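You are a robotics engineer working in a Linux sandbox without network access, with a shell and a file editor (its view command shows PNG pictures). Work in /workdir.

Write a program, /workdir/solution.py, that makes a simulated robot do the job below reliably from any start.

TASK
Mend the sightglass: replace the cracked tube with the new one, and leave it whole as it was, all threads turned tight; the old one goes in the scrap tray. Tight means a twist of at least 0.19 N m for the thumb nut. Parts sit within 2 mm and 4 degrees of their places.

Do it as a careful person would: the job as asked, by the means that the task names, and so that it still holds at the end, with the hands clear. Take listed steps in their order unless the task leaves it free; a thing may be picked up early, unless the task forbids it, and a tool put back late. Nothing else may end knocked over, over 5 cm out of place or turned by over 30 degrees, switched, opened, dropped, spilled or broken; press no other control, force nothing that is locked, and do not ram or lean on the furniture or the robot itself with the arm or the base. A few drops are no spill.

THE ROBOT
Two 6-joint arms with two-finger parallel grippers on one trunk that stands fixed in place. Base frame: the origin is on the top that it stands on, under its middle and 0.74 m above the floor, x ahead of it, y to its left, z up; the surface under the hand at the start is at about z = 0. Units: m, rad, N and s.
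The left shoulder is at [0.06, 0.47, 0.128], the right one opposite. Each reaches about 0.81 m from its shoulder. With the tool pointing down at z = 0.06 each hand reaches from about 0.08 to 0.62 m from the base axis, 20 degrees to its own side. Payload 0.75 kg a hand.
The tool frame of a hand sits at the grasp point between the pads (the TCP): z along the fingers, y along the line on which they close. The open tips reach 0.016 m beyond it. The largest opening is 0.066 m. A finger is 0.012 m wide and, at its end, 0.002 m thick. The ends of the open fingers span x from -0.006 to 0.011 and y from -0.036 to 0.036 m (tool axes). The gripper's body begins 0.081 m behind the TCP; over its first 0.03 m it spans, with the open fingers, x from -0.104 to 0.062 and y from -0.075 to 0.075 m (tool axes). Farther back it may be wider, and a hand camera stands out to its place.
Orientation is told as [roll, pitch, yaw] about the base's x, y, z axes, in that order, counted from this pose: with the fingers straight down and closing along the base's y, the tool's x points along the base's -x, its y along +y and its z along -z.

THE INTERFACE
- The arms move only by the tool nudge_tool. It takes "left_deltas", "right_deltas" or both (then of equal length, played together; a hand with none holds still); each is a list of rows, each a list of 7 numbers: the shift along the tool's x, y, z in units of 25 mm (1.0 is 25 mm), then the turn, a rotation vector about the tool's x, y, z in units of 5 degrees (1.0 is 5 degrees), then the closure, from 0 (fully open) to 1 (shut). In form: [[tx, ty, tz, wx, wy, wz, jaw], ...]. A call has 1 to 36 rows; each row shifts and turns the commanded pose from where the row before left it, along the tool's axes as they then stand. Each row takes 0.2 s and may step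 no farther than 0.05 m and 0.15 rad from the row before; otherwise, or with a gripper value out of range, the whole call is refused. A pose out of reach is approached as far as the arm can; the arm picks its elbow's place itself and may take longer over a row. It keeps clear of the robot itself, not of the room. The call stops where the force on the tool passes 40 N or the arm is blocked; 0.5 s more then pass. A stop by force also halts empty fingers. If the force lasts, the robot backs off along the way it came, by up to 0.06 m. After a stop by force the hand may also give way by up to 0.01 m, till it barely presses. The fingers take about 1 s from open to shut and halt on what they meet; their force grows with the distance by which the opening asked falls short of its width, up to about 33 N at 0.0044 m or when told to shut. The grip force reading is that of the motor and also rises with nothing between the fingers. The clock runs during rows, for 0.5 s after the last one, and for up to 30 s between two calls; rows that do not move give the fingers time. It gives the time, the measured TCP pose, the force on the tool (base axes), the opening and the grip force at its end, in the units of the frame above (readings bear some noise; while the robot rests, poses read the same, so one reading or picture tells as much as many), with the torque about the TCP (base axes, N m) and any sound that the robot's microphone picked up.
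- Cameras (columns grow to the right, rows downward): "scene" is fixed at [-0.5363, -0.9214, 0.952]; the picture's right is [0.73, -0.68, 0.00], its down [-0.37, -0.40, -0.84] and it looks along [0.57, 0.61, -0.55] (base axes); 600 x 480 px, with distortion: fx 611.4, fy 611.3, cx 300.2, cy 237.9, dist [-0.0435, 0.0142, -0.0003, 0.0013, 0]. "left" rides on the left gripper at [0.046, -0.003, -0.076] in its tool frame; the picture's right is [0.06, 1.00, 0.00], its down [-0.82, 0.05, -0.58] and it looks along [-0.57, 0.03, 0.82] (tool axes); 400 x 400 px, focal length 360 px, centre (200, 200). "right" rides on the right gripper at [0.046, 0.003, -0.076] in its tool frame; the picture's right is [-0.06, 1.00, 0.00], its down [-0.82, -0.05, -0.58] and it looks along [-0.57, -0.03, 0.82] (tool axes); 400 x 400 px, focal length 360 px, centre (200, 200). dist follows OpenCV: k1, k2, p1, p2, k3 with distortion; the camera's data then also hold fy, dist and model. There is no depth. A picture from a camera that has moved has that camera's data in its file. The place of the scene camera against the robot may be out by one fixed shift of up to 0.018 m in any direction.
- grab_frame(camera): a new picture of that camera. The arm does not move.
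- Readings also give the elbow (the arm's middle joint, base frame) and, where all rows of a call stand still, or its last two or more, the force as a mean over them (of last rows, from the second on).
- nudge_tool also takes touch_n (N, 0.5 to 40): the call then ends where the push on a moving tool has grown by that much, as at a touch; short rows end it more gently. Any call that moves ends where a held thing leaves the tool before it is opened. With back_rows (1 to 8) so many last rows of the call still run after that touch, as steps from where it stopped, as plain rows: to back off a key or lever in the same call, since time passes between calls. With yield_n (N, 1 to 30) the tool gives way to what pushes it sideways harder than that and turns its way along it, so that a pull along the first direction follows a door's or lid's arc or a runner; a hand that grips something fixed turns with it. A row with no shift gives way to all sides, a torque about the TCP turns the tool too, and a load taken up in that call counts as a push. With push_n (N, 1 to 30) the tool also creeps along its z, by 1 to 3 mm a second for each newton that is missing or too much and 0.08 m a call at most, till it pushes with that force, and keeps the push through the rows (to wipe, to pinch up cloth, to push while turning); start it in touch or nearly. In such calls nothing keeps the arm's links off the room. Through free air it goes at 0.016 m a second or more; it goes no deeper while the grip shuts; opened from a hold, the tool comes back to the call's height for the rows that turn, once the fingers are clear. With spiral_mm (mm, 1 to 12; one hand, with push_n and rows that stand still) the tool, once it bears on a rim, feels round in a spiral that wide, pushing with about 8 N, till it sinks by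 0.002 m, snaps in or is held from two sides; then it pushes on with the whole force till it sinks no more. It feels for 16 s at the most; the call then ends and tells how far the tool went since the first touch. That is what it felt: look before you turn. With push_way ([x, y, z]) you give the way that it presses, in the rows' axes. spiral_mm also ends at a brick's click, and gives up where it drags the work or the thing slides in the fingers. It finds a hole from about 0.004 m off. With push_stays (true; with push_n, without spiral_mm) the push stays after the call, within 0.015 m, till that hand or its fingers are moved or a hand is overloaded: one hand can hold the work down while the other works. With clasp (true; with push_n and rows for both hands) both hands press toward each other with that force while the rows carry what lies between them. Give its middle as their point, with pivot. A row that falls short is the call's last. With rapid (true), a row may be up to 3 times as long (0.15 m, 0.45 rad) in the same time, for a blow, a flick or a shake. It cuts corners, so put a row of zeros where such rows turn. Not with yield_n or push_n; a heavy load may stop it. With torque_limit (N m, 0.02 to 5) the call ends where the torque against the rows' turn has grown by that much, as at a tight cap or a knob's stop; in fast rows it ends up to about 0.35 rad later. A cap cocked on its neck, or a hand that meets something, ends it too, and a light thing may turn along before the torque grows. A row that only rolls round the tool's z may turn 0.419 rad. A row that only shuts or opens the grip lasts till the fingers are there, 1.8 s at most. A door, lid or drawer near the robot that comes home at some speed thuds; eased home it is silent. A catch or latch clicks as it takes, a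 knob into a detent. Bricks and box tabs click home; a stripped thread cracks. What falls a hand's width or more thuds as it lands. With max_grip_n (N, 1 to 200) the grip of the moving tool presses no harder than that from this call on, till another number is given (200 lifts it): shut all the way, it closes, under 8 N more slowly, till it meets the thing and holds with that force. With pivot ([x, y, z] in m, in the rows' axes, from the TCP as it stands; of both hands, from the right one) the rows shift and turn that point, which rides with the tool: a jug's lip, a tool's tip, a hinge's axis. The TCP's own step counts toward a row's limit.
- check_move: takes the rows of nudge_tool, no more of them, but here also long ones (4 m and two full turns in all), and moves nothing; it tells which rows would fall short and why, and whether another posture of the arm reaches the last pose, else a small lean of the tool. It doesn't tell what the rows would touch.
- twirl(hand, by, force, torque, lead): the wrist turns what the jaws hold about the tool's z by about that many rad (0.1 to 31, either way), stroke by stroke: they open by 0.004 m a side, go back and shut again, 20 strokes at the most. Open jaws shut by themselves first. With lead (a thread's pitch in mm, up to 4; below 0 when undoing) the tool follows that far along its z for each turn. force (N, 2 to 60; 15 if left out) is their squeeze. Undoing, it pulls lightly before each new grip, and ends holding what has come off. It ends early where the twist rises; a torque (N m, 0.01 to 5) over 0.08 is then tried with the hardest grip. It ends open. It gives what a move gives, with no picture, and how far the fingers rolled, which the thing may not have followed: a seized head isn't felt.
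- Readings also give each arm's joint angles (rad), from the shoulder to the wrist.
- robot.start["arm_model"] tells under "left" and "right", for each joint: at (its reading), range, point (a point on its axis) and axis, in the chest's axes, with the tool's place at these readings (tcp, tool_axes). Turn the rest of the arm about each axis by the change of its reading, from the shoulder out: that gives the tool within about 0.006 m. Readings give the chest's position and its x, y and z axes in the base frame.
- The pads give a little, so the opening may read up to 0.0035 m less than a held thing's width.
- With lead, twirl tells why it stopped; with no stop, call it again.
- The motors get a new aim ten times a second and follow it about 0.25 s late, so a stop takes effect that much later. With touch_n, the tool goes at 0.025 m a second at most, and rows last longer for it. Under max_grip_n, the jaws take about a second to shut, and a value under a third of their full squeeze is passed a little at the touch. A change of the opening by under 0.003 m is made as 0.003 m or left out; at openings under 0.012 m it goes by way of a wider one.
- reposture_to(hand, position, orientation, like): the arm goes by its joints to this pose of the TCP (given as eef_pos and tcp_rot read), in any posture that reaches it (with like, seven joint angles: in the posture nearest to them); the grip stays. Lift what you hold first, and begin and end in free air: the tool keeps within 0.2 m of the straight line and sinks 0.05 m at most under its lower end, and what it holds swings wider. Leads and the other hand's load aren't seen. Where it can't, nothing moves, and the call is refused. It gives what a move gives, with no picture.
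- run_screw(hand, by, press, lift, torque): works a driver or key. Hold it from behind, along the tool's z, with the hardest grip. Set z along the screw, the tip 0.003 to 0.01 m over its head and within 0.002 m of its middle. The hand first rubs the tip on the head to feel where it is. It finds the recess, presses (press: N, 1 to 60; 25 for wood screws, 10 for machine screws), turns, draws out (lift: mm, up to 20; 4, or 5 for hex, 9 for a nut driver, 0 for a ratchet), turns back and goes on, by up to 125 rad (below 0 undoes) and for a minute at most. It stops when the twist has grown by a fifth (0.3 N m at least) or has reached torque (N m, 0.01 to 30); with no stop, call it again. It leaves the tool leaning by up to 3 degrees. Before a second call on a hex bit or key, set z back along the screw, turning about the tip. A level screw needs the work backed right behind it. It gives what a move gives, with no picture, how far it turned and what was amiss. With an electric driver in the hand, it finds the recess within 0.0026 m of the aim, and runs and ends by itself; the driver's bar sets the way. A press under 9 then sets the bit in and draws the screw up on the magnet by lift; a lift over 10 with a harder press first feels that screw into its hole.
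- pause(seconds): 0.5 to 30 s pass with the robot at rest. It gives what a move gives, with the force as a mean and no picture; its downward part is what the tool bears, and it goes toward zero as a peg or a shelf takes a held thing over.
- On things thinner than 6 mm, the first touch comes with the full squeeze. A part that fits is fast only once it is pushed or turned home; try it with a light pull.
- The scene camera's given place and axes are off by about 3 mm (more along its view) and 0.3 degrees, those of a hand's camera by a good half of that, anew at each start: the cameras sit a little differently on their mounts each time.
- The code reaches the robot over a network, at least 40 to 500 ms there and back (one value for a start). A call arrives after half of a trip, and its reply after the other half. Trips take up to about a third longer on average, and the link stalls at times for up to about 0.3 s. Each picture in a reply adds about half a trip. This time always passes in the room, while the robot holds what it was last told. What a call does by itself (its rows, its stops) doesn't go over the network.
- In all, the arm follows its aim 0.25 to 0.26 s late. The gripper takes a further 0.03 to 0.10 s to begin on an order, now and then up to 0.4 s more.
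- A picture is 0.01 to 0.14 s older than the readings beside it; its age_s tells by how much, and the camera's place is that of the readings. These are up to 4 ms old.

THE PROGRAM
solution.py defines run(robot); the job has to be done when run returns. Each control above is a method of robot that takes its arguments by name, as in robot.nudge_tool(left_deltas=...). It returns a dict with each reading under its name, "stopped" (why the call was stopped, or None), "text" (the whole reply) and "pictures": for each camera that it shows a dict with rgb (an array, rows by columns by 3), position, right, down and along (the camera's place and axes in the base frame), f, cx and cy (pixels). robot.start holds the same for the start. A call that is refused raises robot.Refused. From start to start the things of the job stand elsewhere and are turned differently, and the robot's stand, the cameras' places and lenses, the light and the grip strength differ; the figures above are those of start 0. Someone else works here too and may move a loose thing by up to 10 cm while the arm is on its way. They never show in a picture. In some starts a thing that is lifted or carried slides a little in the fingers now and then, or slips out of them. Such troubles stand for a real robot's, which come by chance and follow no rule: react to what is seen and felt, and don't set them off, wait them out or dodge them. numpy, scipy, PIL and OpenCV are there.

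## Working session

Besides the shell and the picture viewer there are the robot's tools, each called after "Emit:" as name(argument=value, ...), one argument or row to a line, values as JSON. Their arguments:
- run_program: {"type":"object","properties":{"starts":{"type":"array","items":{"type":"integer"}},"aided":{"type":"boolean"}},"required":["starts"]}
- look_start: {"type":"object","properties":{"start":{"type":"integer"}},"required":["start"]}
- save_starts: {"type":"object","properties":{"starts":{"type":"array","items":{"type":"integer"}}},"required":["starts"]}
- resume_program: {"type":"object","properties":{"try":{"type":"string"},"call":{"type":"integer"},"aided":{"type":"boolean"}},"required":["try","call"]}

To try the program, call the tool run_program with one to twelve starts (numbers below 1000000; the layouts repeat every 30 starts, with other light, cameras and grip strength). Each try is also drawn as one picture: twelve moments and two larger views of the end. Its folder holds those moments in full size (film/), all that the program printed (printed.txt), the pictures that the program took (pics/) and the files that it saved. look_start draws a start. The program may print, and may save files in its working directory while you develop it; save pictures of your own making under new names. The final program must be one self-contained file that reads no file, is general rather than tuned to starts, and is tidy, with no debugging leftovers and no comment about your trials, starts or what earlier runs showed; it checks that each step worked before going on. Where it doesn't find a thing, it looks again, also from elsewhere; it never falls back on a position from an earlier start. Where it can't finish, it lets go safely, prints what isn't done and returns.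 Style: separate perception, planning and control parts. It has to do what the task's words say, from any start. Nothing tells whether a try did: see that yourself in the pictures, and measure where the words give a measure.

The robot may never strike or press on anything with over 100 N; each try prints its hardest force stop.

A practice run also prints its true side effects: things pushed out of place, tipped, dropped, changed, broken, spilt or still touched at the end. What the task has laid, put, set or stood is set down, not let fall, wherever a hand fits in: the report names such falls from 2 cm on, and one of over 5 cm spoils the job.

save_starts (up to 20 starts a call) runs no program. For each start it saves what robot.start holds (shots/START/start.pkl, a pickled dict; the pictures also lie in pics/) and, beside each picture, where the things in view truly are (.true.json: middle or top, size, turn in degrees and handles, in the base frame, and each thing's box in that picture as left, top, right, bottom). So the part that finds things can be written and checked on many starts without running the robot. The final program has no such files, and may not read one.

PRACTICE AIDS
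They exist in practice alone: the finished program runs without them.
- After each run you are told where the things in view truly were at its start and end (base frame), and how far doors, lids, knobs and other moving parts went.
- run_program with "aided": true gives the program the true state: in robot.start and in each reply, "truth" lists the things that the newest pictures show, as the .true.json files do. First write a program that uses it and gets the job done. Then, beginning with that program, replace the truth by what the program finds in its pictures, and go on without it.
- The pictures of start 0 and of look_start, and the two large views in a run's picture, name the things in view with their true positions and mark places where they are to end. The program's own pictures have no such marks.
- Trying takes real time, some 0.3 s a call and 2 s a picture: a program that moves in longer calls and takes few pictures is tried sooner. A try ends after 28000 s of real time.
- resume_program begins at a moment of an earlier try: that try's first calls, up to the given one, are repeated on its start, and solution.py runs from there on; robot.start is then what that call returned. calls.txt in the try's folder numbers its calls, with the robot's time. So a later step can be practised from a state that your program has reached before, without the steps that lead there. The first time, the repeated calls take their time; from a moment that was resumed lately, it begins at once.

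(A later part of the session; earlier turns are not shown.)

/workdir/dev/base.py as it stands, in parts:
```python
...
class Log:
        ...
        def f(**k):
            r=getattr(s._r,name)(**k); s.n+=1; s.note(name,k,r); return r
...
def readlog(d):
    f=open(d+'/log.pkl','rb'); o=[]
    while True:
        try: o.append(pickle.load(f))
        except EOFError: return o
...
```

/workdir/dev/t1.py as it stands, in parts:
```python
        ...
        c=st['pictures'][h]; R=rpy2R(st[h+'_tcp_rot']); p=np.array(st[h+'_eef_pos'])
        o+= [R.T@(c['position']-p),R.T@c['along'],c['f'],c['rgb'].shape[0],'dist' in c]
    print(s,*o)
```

View /workdir/pics/a.png

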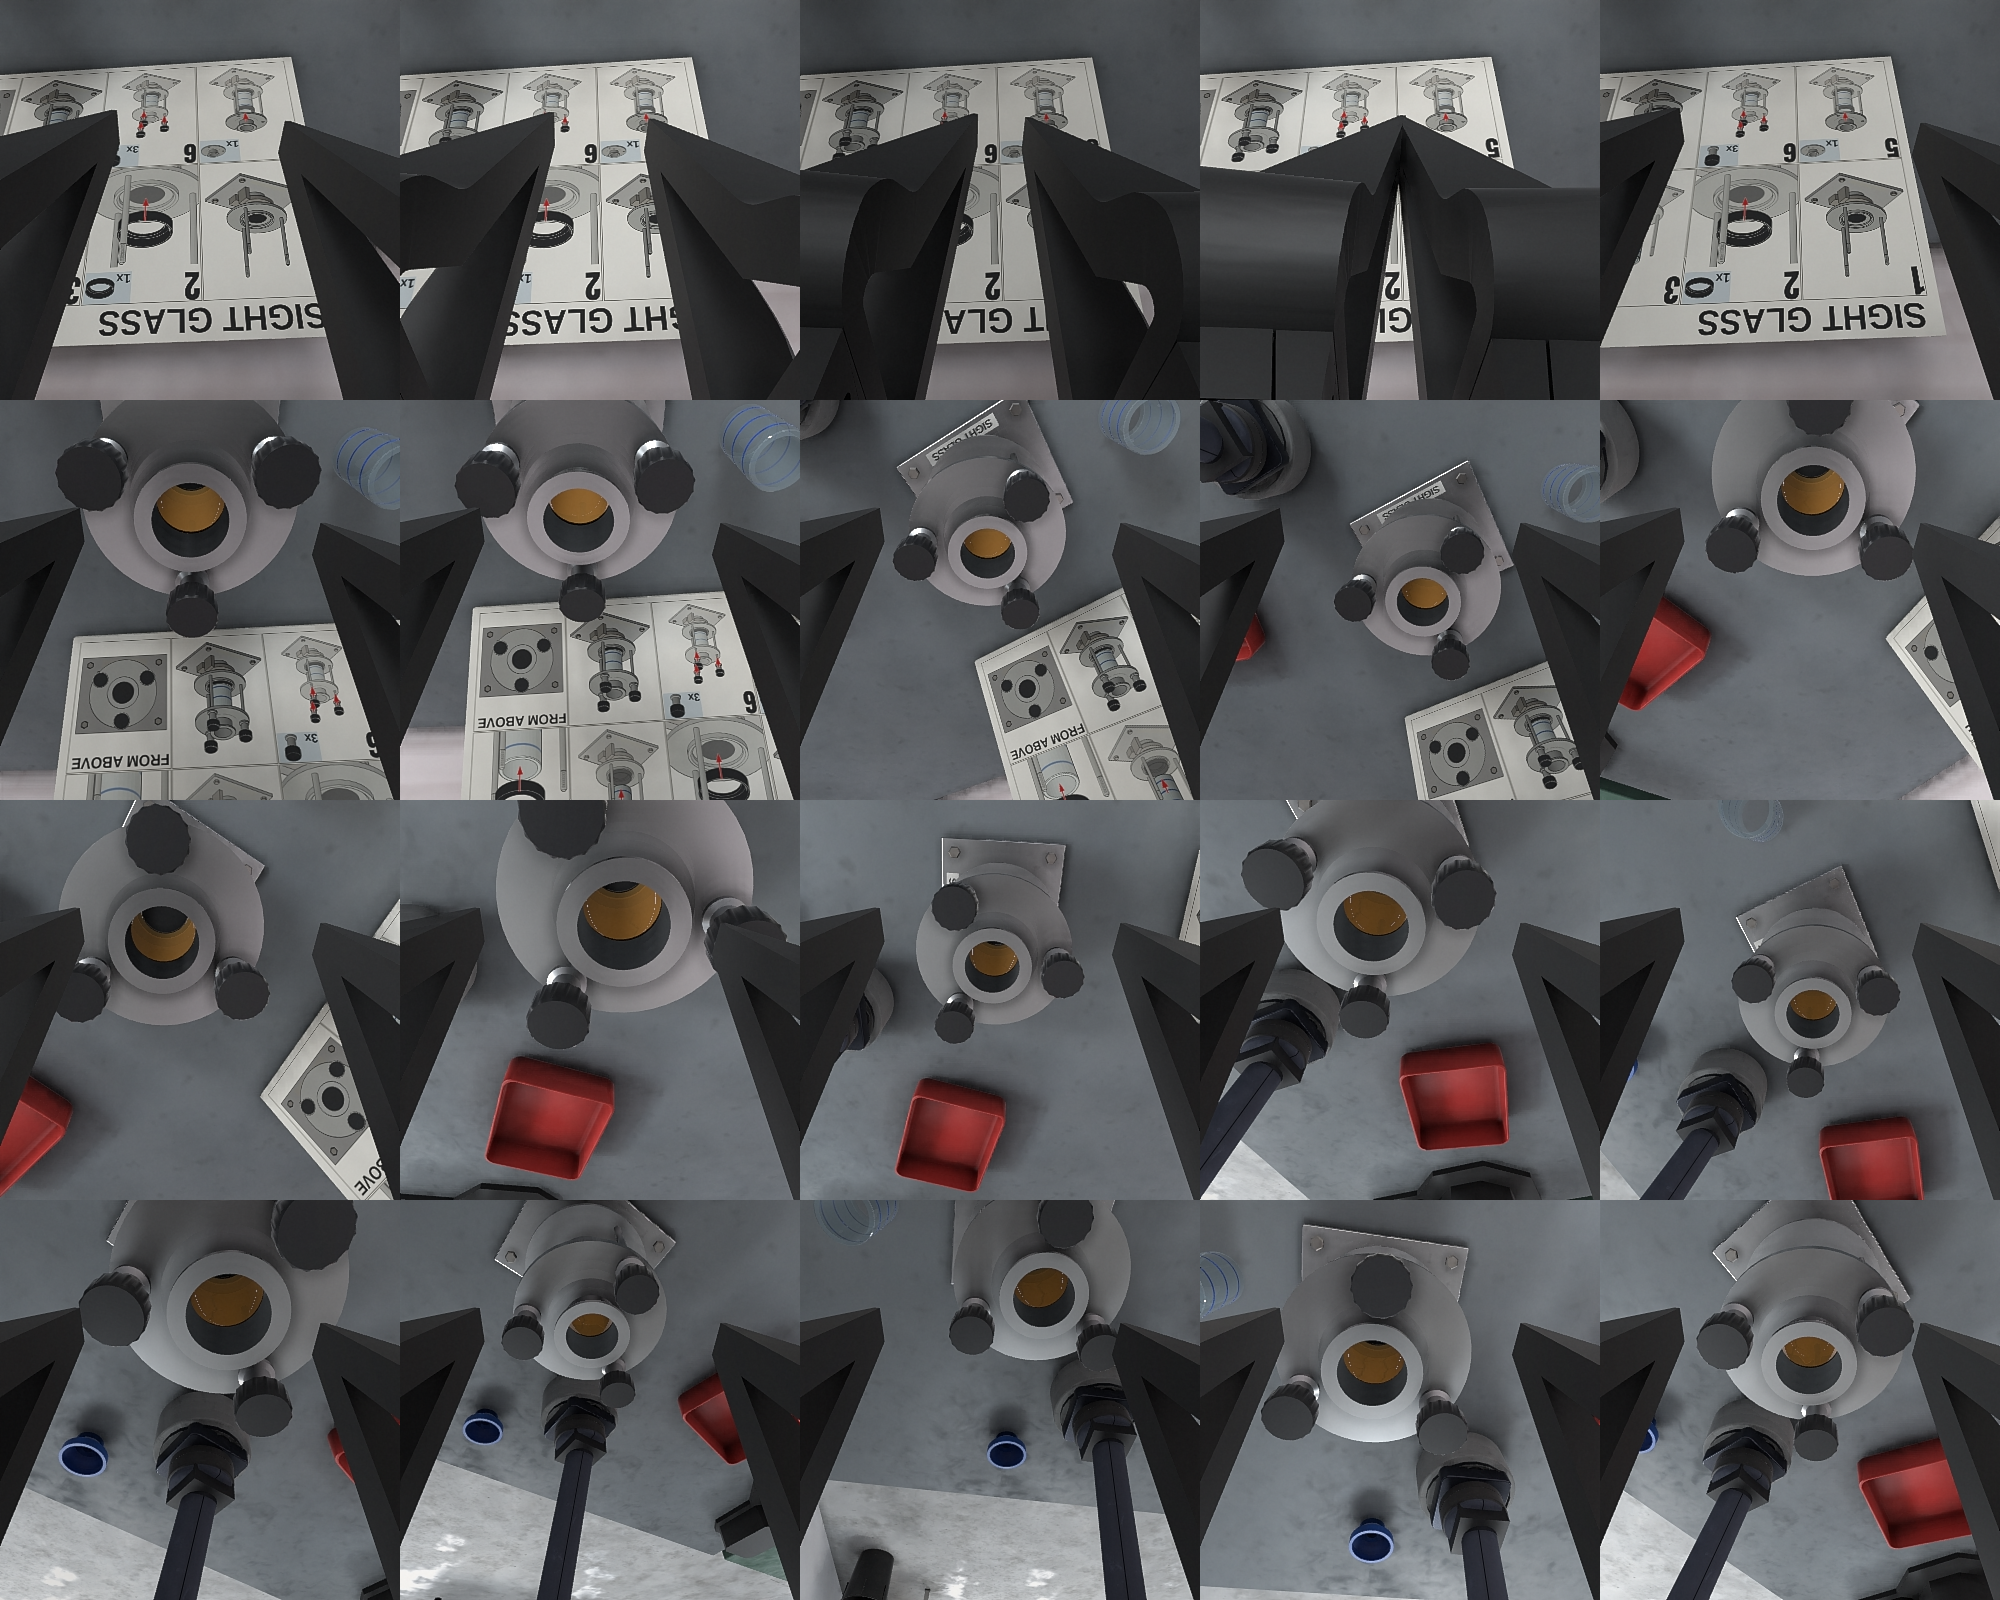

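```bash
cd /workdir/dev; cat > vis0.py <<'E'
from base import *
from scipy import ndimage
def rv(w): return Rot.from_rotvec(w).as_matrix()
def pose(R=np.eye(3),p=(0,0,0)):
    T=np.eye(4); T[:3,:3]=R; T[:3,3]=p; return T
def inv(T): return pose(T[:3,:3].T,-T[:3,:3].T@T[:3,3])
def app(T,X): return X@T[:3,:3].T+T[:3,3]
def camT(c):
    R=np.array([c['right'],c['down'],c['along']]).T; u,_,v=np.linalg.svd(R); return pose(u@v,c['position'])
class Shape:
    """rings: (x,y,rin,rout,z0,z1); circles: (x,y,r,z,pol); walls: (x,y,r,z0,z1,pol); lines (a,b,pol)"""
    def __init__(s,rings=(),circles=(),walls=(),lines=()):
        s.rings=list(rings); s.circles=list(circles); s.walls=list(walls); s.lines=list(lines)
    def __add__(s,o): return Shape(s.rings+o.rings,s.circles+o.circles,s.walls+o.walls,s.lines+o.lines)
    def at(s,x,y,z):
        return Shape([(a+x,b+y,c,d,e+z,f+z) for a,b,c,d,e,f in s.rings],[(a+x,b+y,r,h+z,p) for a,b,r,h,p in s.circles],
            [(a+x,b+y,r,e+z,f+z,p) for a,b,r,e,f,p in s.walls],[(np.add(a,(x,y,z)),np.add(b,(x,y,z)),p) for a,b,p in s.lines])
    def samples(s,eye,counts=None,step=0.0025):
        P=[];T=[];O=[];pol=[];ids=[];k=0
        for x,y,r,z,p in s.circles:
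            n=counts[k] if counts else max(16,int(2*np.pi*r/step)); a=np.arange(n)*2*np.pi/n; u=np.c_[np.cos(a),np.sin(a),0*a]
            P.append(u*r+(x,y,z)); T.append(np.c_[-u[:,1],u[:,0],0*a]); O.append(u); pol.append(np.full(n,p)); ids.append(np.full(n,k)); k+=1
        for x,y,r,z0,z1,p in s.walls:
            d=eye[:2]-(x,y); D=max(np.hypot(*d),r*1.0001); n=counts[k]//2 if counts else max(2,int((z1-z0)/step))
            for sg in (1,-1):
                a=np.arctan2(d[1],d[0])+sg*np.arccos(r/D); u=np.array([np.cos(a),np.sin(a),0]); z=z0+(z1-z0)*(np.arange(n)+.5)/n
                P.append(np.c_[np.full(n,x+r*u[0]),np.full(n,y+r*u[1]),z]); T.append(np.tile([0,0,1.],(n,1))); O.append(np.tile(u,(n,1))); pol.append(np.full(n,p)); ids.append(np.full(n,k))
            k+=1
        for a,b,p in s.lines:
            a=np.array(a,float);d=np.array(b)-a; n=counts[k] if counts else max(2,int(np.linalg.norm(d)/step)); t=d/np.linalg.norm(d)
            P.append(a+d*((np.arange(n)+.5)/n)[:,None]); T.append(np.tile(t,(n,1))); O.append(np.tile([t[1],-t[0],0],(n,1))); pol.append(np.full(n,p)); ids.append(np.full(n,k)); k+=1
        return [np.concatenate(v) for v in (P,T,O,pol,ids)]
    def hides(s,P,eye,eps=0.0003):
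        d=eye-P; hid=np.zeros(len(P),bool); dz=np.where(abs(d[:,2])<1e-9,1e-9,d[:,2]); dd=(d[:,:2]**2).sum(1)+1e-12
        for x,y,ri,ro,z0,z1 in s.rings:
            ta=(z0+eps-P[:,2])/dz; tb=(z1-eps-P[:,2])/dz; lo=np.clip(np.minimum(ta,tb),0,1); hi=np.clip(np.maximum(ta,tb),0,1)
            o=P[:,:2]-(x,y); rad=lambda t: np.hypot(*(o+d[:,:2]*t[:,None]).T)
            near=rad(np.clip(-(o*d[:,:2]).sum(1)/dd,lo,hi)); far=np.maximum(rad(lo),rad(hi))
            hid|=(hi>lo)&(near<ro-eps)&(far>ri+eps*(ri>0))
        return hid
def proj(X,f,c): return X[:,:2]/X[:,2:]*f+c
class Pic:
    def __init__(s,c):
        s.rgb=c['rgb']; s.f=c['f']; s.c=np.array([c['cx'],c['cy']])-0.5; s.T=camT(c)
        im=np.sqrt(s.rgb.astype(np.float32)+4)*16
        g=cv2.GaussianBlur(im,(0,0),0.8); s.g=g
        s.gx=cv2.Sobel(g,cv2.CV_32F,1,0,scale=1/8); s.gy=cv2.Sobel(g,cv2.CV_32F,0,1,scale=1/8)
        s.free=np.ones(im.shape[:2],bool)
    def ok(s,u):
        h,w=s.free.shape; i=np.round(u).astype(int); inside=(i[:,0]>2)&(i[:,1]>2)&(i[:,0]<w-3)&(i[:,1]<h-3)
        return inside&s.free[np.clip(i[:,1],0,h-1),np.clip(i[:,0],0,w-1)]
    def profile(s,u,n,pol,W):
        t=np.arange(-W,W+.01,0.5); tg=np.c_[-n[:,1],n[:,0]]; G=0;H=0
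        for k in (-1.5,0,1.5):
            q=(u[:,None]+n[:,None]*t[None,:,None]+k*tg[:,None]).astype(np.float32)
            gx=cv2.remap(s.gx,q[...,0],q[...,1],cv2.INTER_LINEAR); gy=cv2.remap(s.gy,q[...,0],q[...,1],cv2.INTER_LINEAR)
            G=G+(gx*n[:,None,:1]+gy*n[:,None,1:])/3; H=H+(gx*tg[:,None,:1]+gy*tg[:,None,1:])/3
        S=np.sqrt((G**2).mean(2)); across=np.sqrt((H**2).mean(2))
        S0=S
        good=(across<0.5*S+0.3)&(G.mean(2)*pol[:,None]>=0)
        a,b,c=S[:,:-2],S[:,1:-1],S[:,2:]
        pk=(b>a)&(b>=c)&good[:,1:-1]
        off=t[1:-1]+0.25*(a-c)/np.minimum(a-2*b+c,-1e-6)
        return np.where(pk,off,0),np.where(pk,b,0)
def visible(pic,bodies,Tcw,counts=None,step=0.0025):
    """bodies: list of (shape,T_world). returns per-sample arrays in world"""
    eye=Tcw[:3,3]; out=[]
    for b,(sh,T) in enumerate(bodies):
        if not (sh.circles or sh.walls or sh.lines): continue
        P,Tg,O,pol,ids=sh.samples(app(inv(T),eye),step=step); P=app(T,P)
        out.append((P,Tg@T[:3,:3].T,O@T[:3,:3].T,pol,ids,np.full(len(P),b),np.arange(len(P))))
    P,Tg,O,pol,ids,bid,idx=[np.concatenate(v) for v in zip(*out)]
    Twc=inv(Tcw); X=app(Twc,P); ok=X[:,2]>0.02; X[~ok,2]=1; u=proj(X,pic.f,pic.c); ok&=pic.ok(u)
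    for sh,T in bodies:
        Ti=inv(T); ok&=~sh.hides(app(Ti,P),app(Ti,eye))
    t=proj(app(Twc,P+1e-4*Tg),pic.f,pic.c)-u; t/=np.linalg.norm(t,axis=1)[:,None]+1e-12; n=np.c_[t[:,1],-t[:,0]]
    o=proj(app(Twc,P+1e-4*O),pic.f,pic.c)-u; n*=np.where((n*o).sum(1)<0,-1,1)[:,None]
    return dict(P=P[ok],u=u[ok],n=n[ok],pol=pol[ok],ids=ids[ok],bid=bid[ok],idx=idx[ok])
def assign(off,S,pred,sig):
    w=(S**2/(S**2+2.0**2))*np.exp(-0.5*((off-pred[:,None])/sig)**2)*(S>0.5)
    if sig<2.5: w=w*(w==w.max(1,keepdims=True))
    tot=w.sum(1); return (w*off).sum(1)/(tot+1e-9),tot/(tot+0.15)
def coarse(pic,v,W=60):
    K=12; mag=np.sqrt((pic.gx**2+pic.gy**2).mean(2)); ang=np.arctan2(pic.gy.mean(2),pic.gx.mean(2)); sat=mag**2/(mag**2+9)*pic.free
    maps=[]
    for k in range(2*K):
        m=sat*np.maximum(0,np.cos(ang-k*np.pi/K))**8
        m=cv2.GaussianBlur(cv2.dilate(m.astype(np.float32),np.ones((3,3))),(0,0),1.5); maps.append(m-cv2.GaussianBlur(m,(0,0),12))
    maps=np.array(maps); both=np.maximum(maps,np.roll(maps,K,0)); M=np.pad(np.concatenate([maps,both]),((0,0),(W+40,W+40),(W+40,W+40)))
    best=(-1,); c=v['u'].mean(0)
    for sc in (0.92,0.96,1,1.04,1.08):
      for ro in (-0.08,-0.04,0,0.04,0.08):
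        A=sc*np.array([[np.cos(ro),-np.sin(ro)],[np.sin(ro),np.cos(ro)]]); u=np.round((v['u']-c)@A.T+c).astype(int)+40
        n=v['n']*np.where(v['pol']<0,-1,1)[:,None]; k=np.round((np.arctan2(n[:,1],n[:,0])+ro)/np.pi*K).astype(int)%(2*K)+2*K*(v['pol']==0)
        acc=0
        for (x,y),kk in zip(u,k): acc=acc+M[kk,y:y+2*W+1,x:x+2*W+1]
        j=np.unravel_index(acc.argmax(),acc.shape)
        if acc[j]>best[0]: best=(acc[j],(v['u']-c)@A.T+c+[j[1]-W,j[0]-W])
    return best[1]
def camJ(pic,Tcw,P):
    X=app(inv(Tcw),P); u=proj(X,pic.f,pic.c); Z=X[:,2]; D=np.zeros((len(X),2,3)); D[:,0,0]=D[:,1,1]=pic.f/Z; D[:,:,2]=-pic.f*X[:,:2]/Z[:,None]**2
    return u,D@Tcw[:3,:3].T
def shift(T,x,c): return pose(rv(x[3:]),c+x[:3]-rv(x[3:])@c)@T
def fitcam(pic,bodies,T0,piv,search=True,prior=(0.008,0.06)):
    x=np.zeros(6); L=np.diag(1/np.repeat(prior,3)**2); T=T0
    if search:
        v=visible(pic,bodies,T0,step=0.005); tgt=coarse(pic,v)
        for it in range(6):
            u,D=camJ(pic,T,v['P']); J=-np.concatenate([D,np.cross((v['P']-piv)[:,None],D)],2).reshape(-1,6); r=(tgt-u).ravel()
            x+=np.linalg.solve(J.T@J/len(r)+L,J.T@r/len(r)-L@x); T=shift(T0,x,piv)
    for sigs in ((6,5,4,3),(3,2.5,2,1.5),(1.5,1.2,1,1),(1,1,1)):
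        v=visible(pic,bodies,T); off,S=pic.profile(v['u'],v['n'],v['pol'],int(3*sigs[0])+2)
        for sig in sigs:
          for rep in range(2):
            u,D=camJ(pic,T,v['P']); pred=((u-v['u'])*v['n']).sum(1); m,w=assign(off,S,pred,sig)
            g=np.einsum('ij,ijk->ik',v['n'],D); J=-np.c_[g,np.cross(v['P']-piv,g)]; ww=w/sig**2/4
            H=J.T@(J*ww[:,None]); x+=np.linalg.solve(H+L,J.T@(ww*(m-pred))-L@x); T=shift(T0,x,piv)
    v.update(m=m,w=w,res=m-pred,u2=u,H=H)
    return T,x,v
def draw(pic,v,sc=2):
    im=cv2.resize(pic.rgb,None,fx=sc,fy=sc,interpolation=cv2.INTER_CUBIC); im=(255*(im/255.)**0.7).astype(np.uint8)
    for u,w in zip(v.get('u2',v['u']),v.get('w',np.ones(len(v['u'])))):
        cv2.circle(im,tuple(np.round((u+.5)*sc-.5).astype(int).tolist()),1,(0,255,0) if w>.5 else (255,0,0),-1)
    return im
def save(ims,path,cols=3):
    h,w=ims[0].shape[:2]; W=np.zeros((h*((len(ims)+cols-1)//cols),w*min(cols,len(ims)),3),np.uint8)
    for k,i in enumerate(ims): W[k//cols*h:k//cols*h+h,k%cols*w:k%cols*w+w]=i
    cv2.imwrite(path,W[...,::-1])
def roughmask(pic):
    m=np.ones(pic.free.shape,np.uint8)
    cv2.fillPoly(m,[np.array([[0,135],[90,98],[100,150],[20,400],[0,400]]),np.array([[400,145],[308,108],[300,160],[370,400],[400,400]])],0); pic.free=m>0
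E
cat > model0.py <<'E'
from vis0 import *
D0=dict(fr=.052,fz0=.138,fz1=.146,nr=.020,lr=.0252,lz0=.166,lz1=.169,br=.017,hr=.0126,hz0=.168,hz1=.182,sr=.0075,ftr=.009,ftz=.149,bc=.044,lfr=.052,lfz0=.050,lfz1=.058,pw=.062,pl=.062,pz=.006,px=0.)
def build(d):
    g=type('D',(),d)
    fl=Shape([(0,0,g.br,g.fr,g.fz0,g.fz1),(0,0,g.br,g.nr,g.fz1,g.lz0),(0,0,g.br,g.lr,g.lz0,g.lz1)],
      [(0,0,g.fr,g.fz1,0),(0,0,g.fr,g.fz0,0),(0,0,g.lr,g.lz1,0),(0,0,g.br,g.lz1,1)],[(0,0,g.nr,g.fz1,g.lz0,0)])
    nut=Shape([(0,0,0,g.hr,g.hz0,g.hz1),(0,0,0,g.sr,g.fz1,g.hz0),(0,0,0,g.ftr,g.fz1,g.ftz)],
      [(0,0,g.hr,g.hz1,1),(0,0,g.hr,g.hz0,1),(0,0,g.ftr,g.fz1,0)],[(0,0,g.hr,g.hz0,g.hz1,1),(0,0,g.sr,g.ftz,g.hz0,0)])
    c=[(g.px+g.pl,g.pw,g.pz),(g.px-g.pl,g.pw,g.pz),(g.px-g.pl,-g.pw,g.pz),(g.px+g.pl,-g.pw,g.pz)]
    base=Shape([(0,0,0,g.lfr,g.lfz0,g.lfz1),(0,0,0,.022,0,g.fz0)],[(0,0,g.lfr,g.lfz1,0),(0,0,g.lfr,g.lfz0,0)],[],[(c[i],c[(i+1)%4],0) for i in range(4)])
    for a in (0,2*np.pi/3,-2*np.pi/3): fl=fl+nut.at(g.bc*np.cos(a),g.bc*np.sin(a),0)
    return fl+base
def frames(run):
    L=readlog('../runs/'+run); out=[]; last=L[0][2]
    c=[t for t in last['truth'] if t['name']=='top flange'][0]['centre']
    for n,k,r in L:
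        if n=='grab_frame': out.append((r['pictures'][k['camera']],last))
        elif 't' in r: last=r
    return out,np.array([c[0],c[1],0]),L[0][2]
if __name__=='__main__':
    F,c,st=frames('006_start0'); ims=[]
    for p,r in F[5:11]:
        pic=Pic(p); roughmask(pic)
        T,x,v=fitcam(pic,[(build(D0),pose(p=c))],pic.T,np.array(r['left_eef_pos'])); print(x[:3]*1e3,np.degrees(x[3:]),v['w'].mean())
        ims.append(draw(pic,v))
    save(ims,'../pics/a.png')
E
time python3 model0.py
```

```text
[ 0.2379  1.9135 -1.5148] [3.8319 1.3884 2.9308] 0.5919048655661828
[-0.244   2.6587 -2.44  ] [3.9755 1.5674 2.8012] 0.597353606612316
[ 3.0479  6.6616 -0.9559] [1.5146 4.6674 2.6618] 0.6206098705982335
[ 1.1791  3.1638 -2.2833] [3.1308 1.7164 2.8344] 0.5794461614357861
[ 0.735   4.8278 -6.4968] [1.0235 1.9817 3.2533] 0.6347253545228639
[ 2.9074  5.5336 -6.3247] [0.8144 2.483  3.2923] 0.5847145322528473
real	0m2.407s
user	0m2.140s
sys	0m0.394s
```

View /workdir/pics/a.png

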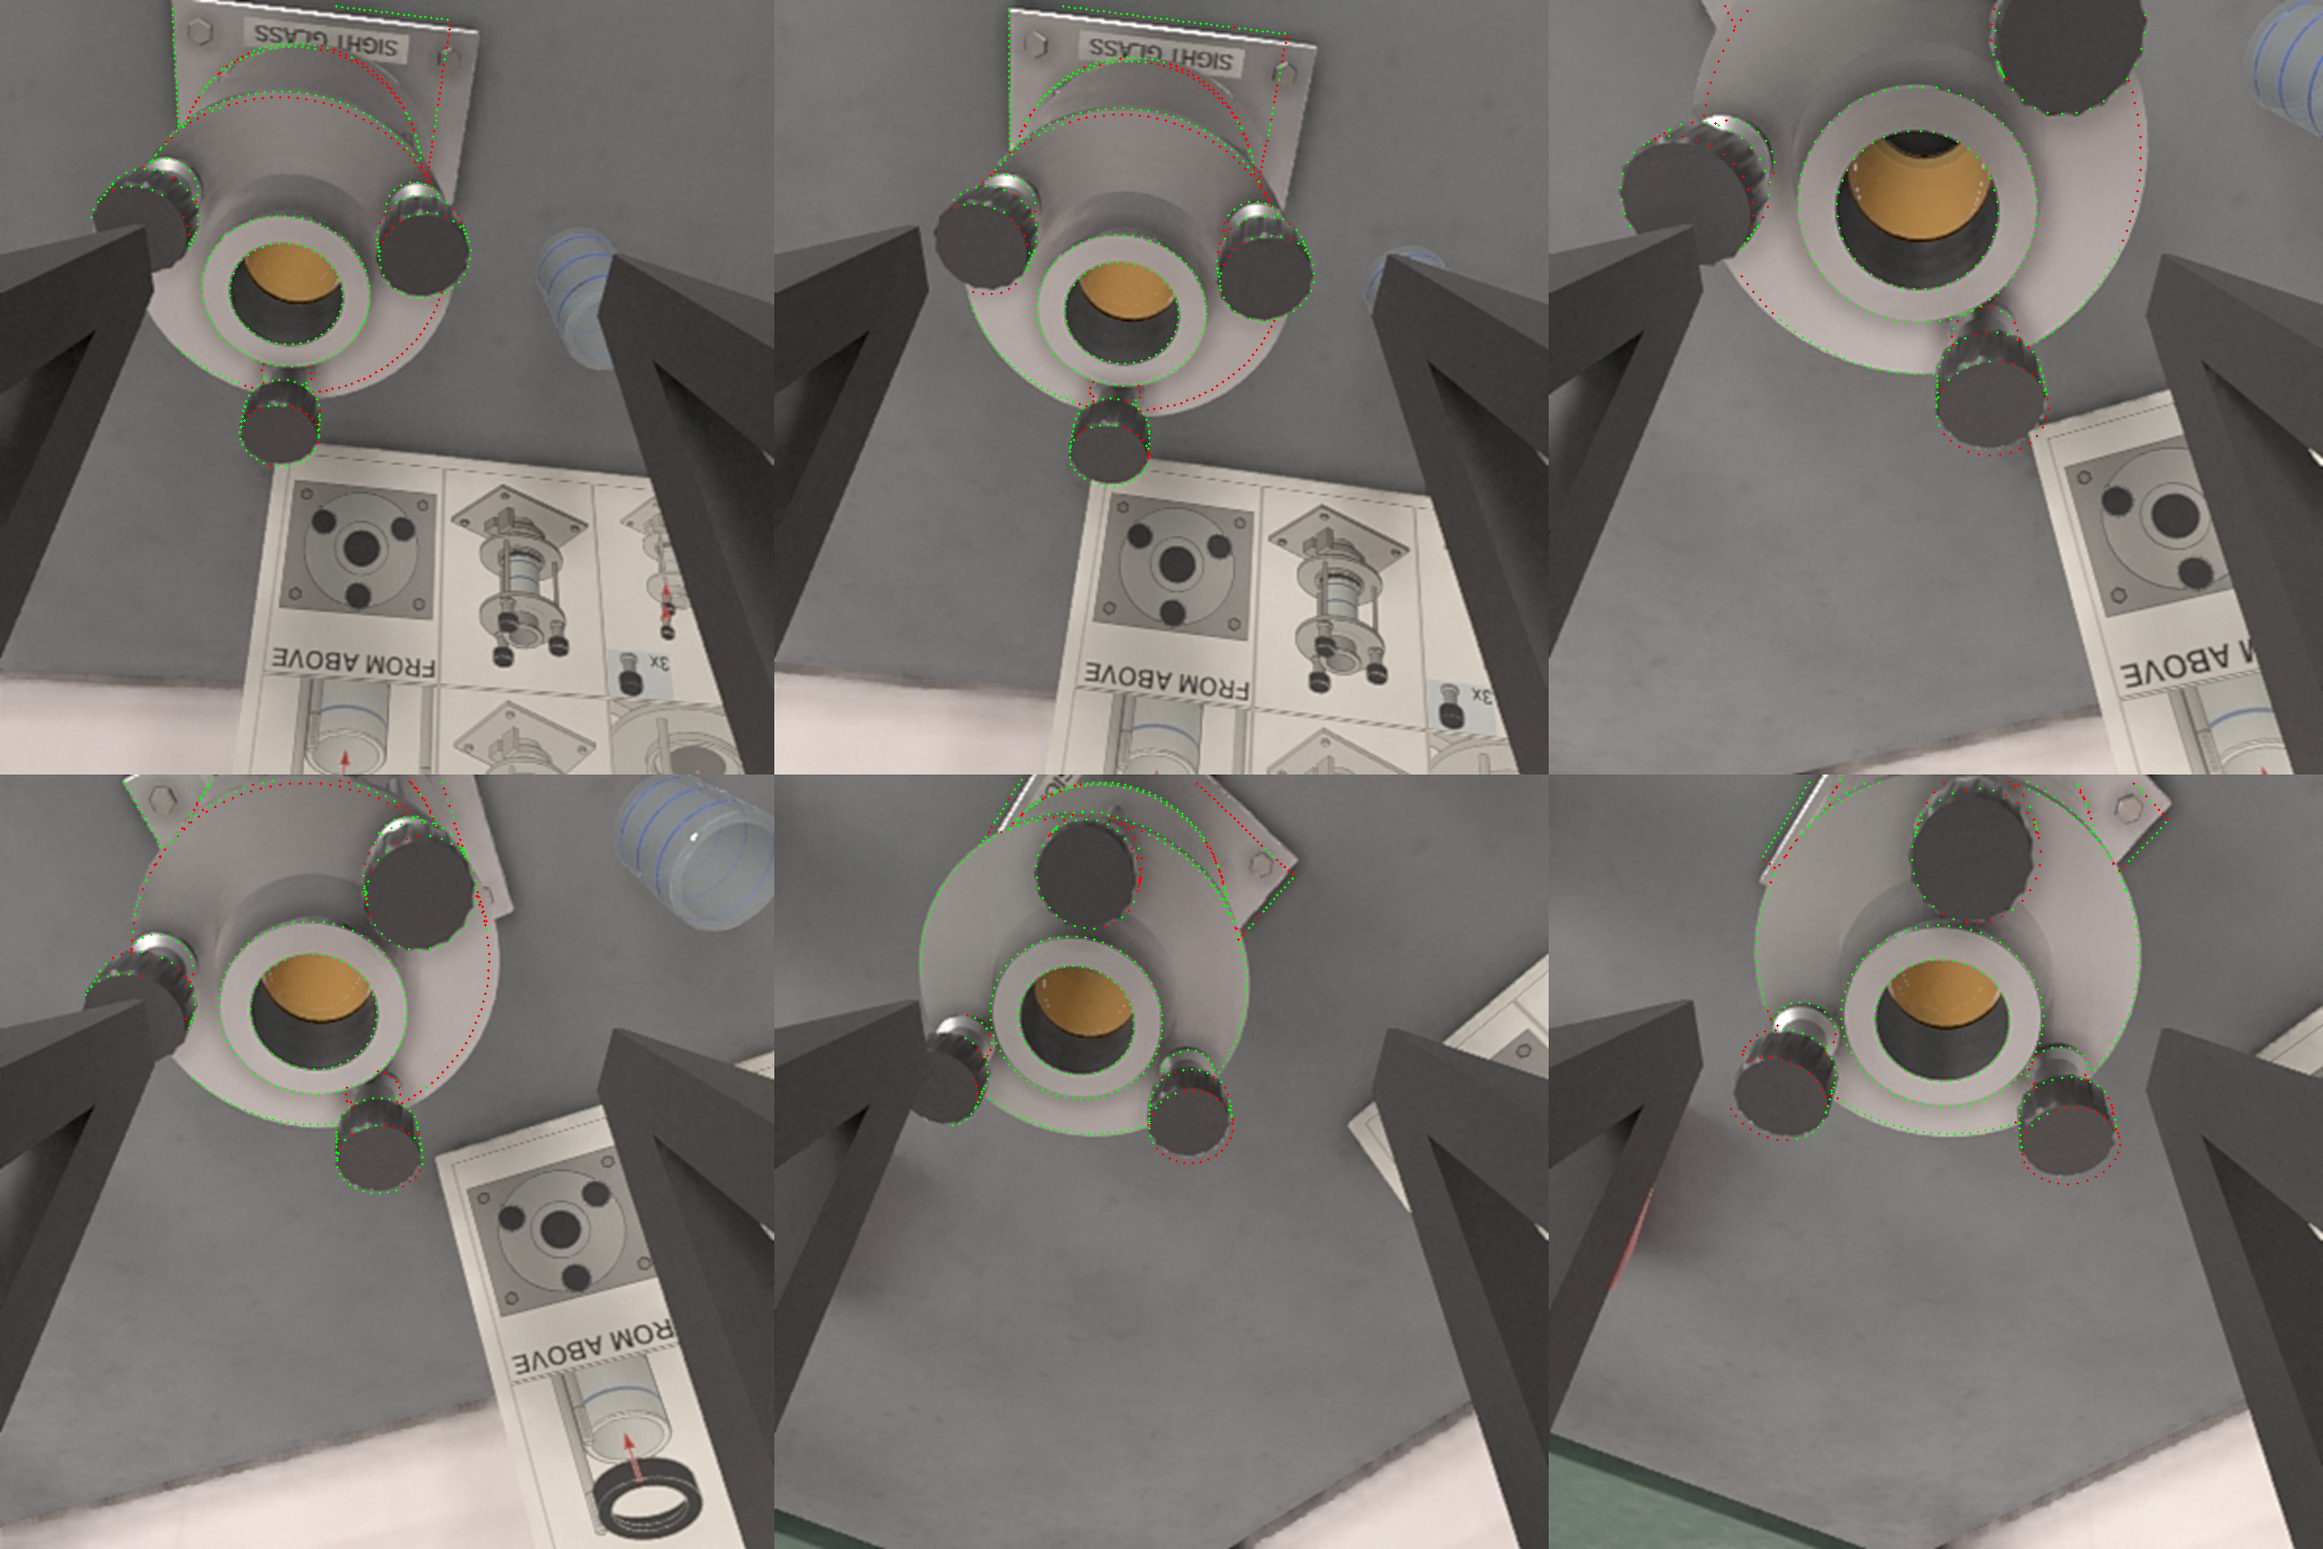

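```bash
cd /workdir/dev; cat > bundle.py <<'E'
from model0 import *
def bundle(items,build,D,fixed,rounds=((5,4,3),(3,2.5,2),(2,1.5,1.2),(1.2,1,1),(1,1,1)),dprior=0.003):
    """items: dict(pic,T0,x,piv,bodies=fn(D)->list)"""
    keys=[k for k in D if k not in fixed]; Dp=dict(D); D=dict(D)
    for sigs in rounds:
        for it in items:
            T=shift(it['T0'],it['x'],it['piv']); bod=it['bodies'](D); v=visible(it['pic'],bod,T); it['v']=v
            it['prof']=it['pic'].profile(v['u'],v['n'],v['pol'],int(3*sigs[0])+2)
            cnt=[np.bincount(sh.samples(app(inv(B),T[:3,3]))[4]).tolist() if (sh.circles or sh.walls or sh.lines) else None for sh,B in bod]
            def pts(D):
                P=np.zeros_like(v['P'])
                for b,(sh,B) in enumerate(it['bodies'](D)):
                    m=v['bid']==b
                    if m.any(): P[m]=app(B,sh.samples(app(inv(B),T[:3,3]),cnt[b])[0])[v['idx'][m]]
                return P
            it['dP']=np.stack([(pts({**D,k:D[k]+1e-5})-v['P'])/1e-5 for k in keys],2); it['D0']=np.array([D[k] for k in keys])
        for sig in sigs:
          for rep in range(2):
            d=np.array([D[k] for k in keys]); A=np.eye(len(keys))/dprior**2; b=-A@(d-[Dp[k] for k in keys]); keep=[]
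            for it in items:
                v=it['v']; P=v['P']+it['dP']@(d-it['D0']); T=shift(it['T0'],it['x'],it['piv'])
                u,Dj=camJ(it['pic'],T,P); pred=((u-v['u'])*v['n']).sum(1); m,w=assign(*it['prof'],pred,sig)
                g=np.einsum('ij,ijk->ik',v['n'],Dj); J=-np.c_[g,np.cross(P-it['piv'],g)]; K=np.einsum('ik,ikl->il',g,it['dP']); ww=w/sig**2/4; r=m-pred
                L=np.diag(1/np.repeat(it.get('prior',(0.01,0.06)),3)**2)
                H=J.T@(J*ww[:,None])+L; C=J.T@(K*ww[:,None]); gx=J.T@(ww*r)-L@it['x']; Hi=np.linalg.inv(H)
                A=A+K.T@(K*ww[:,None])-C.T@Hi@C; b=b+K.T@(ww*r)-C.T@Hi@gx; keep.append((Hi,C,gx)); v.update(u2=u,w=w,res=r,H=H)
            dd=np.linalg.solve(A,b)
            for k,e in zip(keys,dd): D[k]+=e
            for it,(Hi,C,gx) in zip(items,keep): it['x']=it['x']+Hi@(gx-C@dd)
    sd=np.sqrt(np.diag(np.linalg.inv(A)))
    print(' '.join('%s=%.2f(%.2f)'%(k,D[k]*1e3,s*1e3) for k,s in zip(keys,sd)),'meanw',np.mean([it['v']['w'].mean() for it in items]))
    return D
if __name__=='__main__':
    D=dict(D0,fr=.053,pw=.068,pl=.062); items=[]
    for run in ('006_start0','006_start2','006_start16'):
        F,c,st=frames(run)
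        for p,r in F[5:]:
            pic=Pic(p); roughmask(pic); items.append(dict(run=run,r=r,pic=pic,T0=pic.T,piv=np.array(r['left_eef_pos']),c=c,bodies=lambda D,c=c:[(build(D),pose(p=c))]))
    for k,piv in (('039',[0.1992, 0.2029, 0.1516]),('041',[0.2187, 0.1906, 0.1385]),('036',[0.2025, 0.1844, 0.2385])):
        p=json.load(open(f'../runs/004_start0/pics/{k}_left.json')); p['rgb']=cv2.imread(f'../runs/004_start0/pics/{k}_left.png')[...,::-1].copy()
        pic=Pic(p); roughmask(pic); items.append(dict(run='4',pic=pic,T0=pic.T,piv=np.array(piv),bodies=lambda D:[(build(D),pose(p=(.22,.11,0)))]))
    for rep in range(3):
        for it in items: it['x']=fitcam(it['pic'],it['bodies'](D),it['T0'],it['piv'])[1]
        D=bundle(items,build,D,('bc','hz1','px'))
    save([draw(it['pic'],it['v'],1.5) for it in items[-3:]+items[0:3]],'../pics/a.png')
    pickle.dump((D,[{k:v for k,v in it.items() if k in('run','r','x','T0','piv','c')}|{'H':it['v']['H'],'w':it['v']['w'].mean()} for it in items]),open('b1.pkl','wb'))
E
time python3 bundle.py
```

```text
fr=53.90(0.03) fz0=140.90(0.14) fz1=146.96(0.09) nr=19.30(0.32) lr=25.23(0.02) lz0=166.00(3.00) lz1=169.67(0.06) br=17.28(0.02) hr=12.39(0.01) hz0=169.51(0.09) sr=6.82(0.08) ftr=9.04(0.03) ftz=149.00(3.00) lfr=53.88(0.07) lfz0=55.04(0.36) lfz1=59.23(0.28) pw=69.66(0.12) pl=60.17(0.11) pz=5.89(0.51) meanw 0.7469674453091505
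fr=53.88(0.03) fz0=140.97(0.14) fz1=147.02(0.09) nr=19.29(0.32) lr=25.23(0.02) lz0=166.00(3.00) lz1=169.70(0.06) br=17.28(0.02) hr=12.39(0.01) hz0=169.55(0.09) sr=6.82(0.08) ftr=9.00(0.03) ftz=148.99(3.00) lfr=53.86(0.07) lfz0=55.21(0.36) lfz1=59.37(0.28) pw=69.64(0.12) pl=60.15(0.11) pz=5.93(0.51) meanw 0.7468559965199681
fr=53.89(0.03) fz0=140.96(0.14) fz1=147.02(0.09) nr=19.30(0.32) lr=25.23(0.02) lz0=166.00(3.00) lz1=169.70(0.06) br=17.28(0.02) hr=12.39(0.01) hz0=169.54(0.09) sr=6.82(0.08) ftr=9.01(0.03) ftz=149.00(3.00) lfr=53.85(0.07) lfz0=55.21(0.36) lfz1=59.37(0.28) pw=69.64(0.12) pl=60.16(0.11) pz=5.93(0.51) meanw 0.7467016207341629
real	1m35.799s
user	1m30.959s
sys	0m4.783s
```

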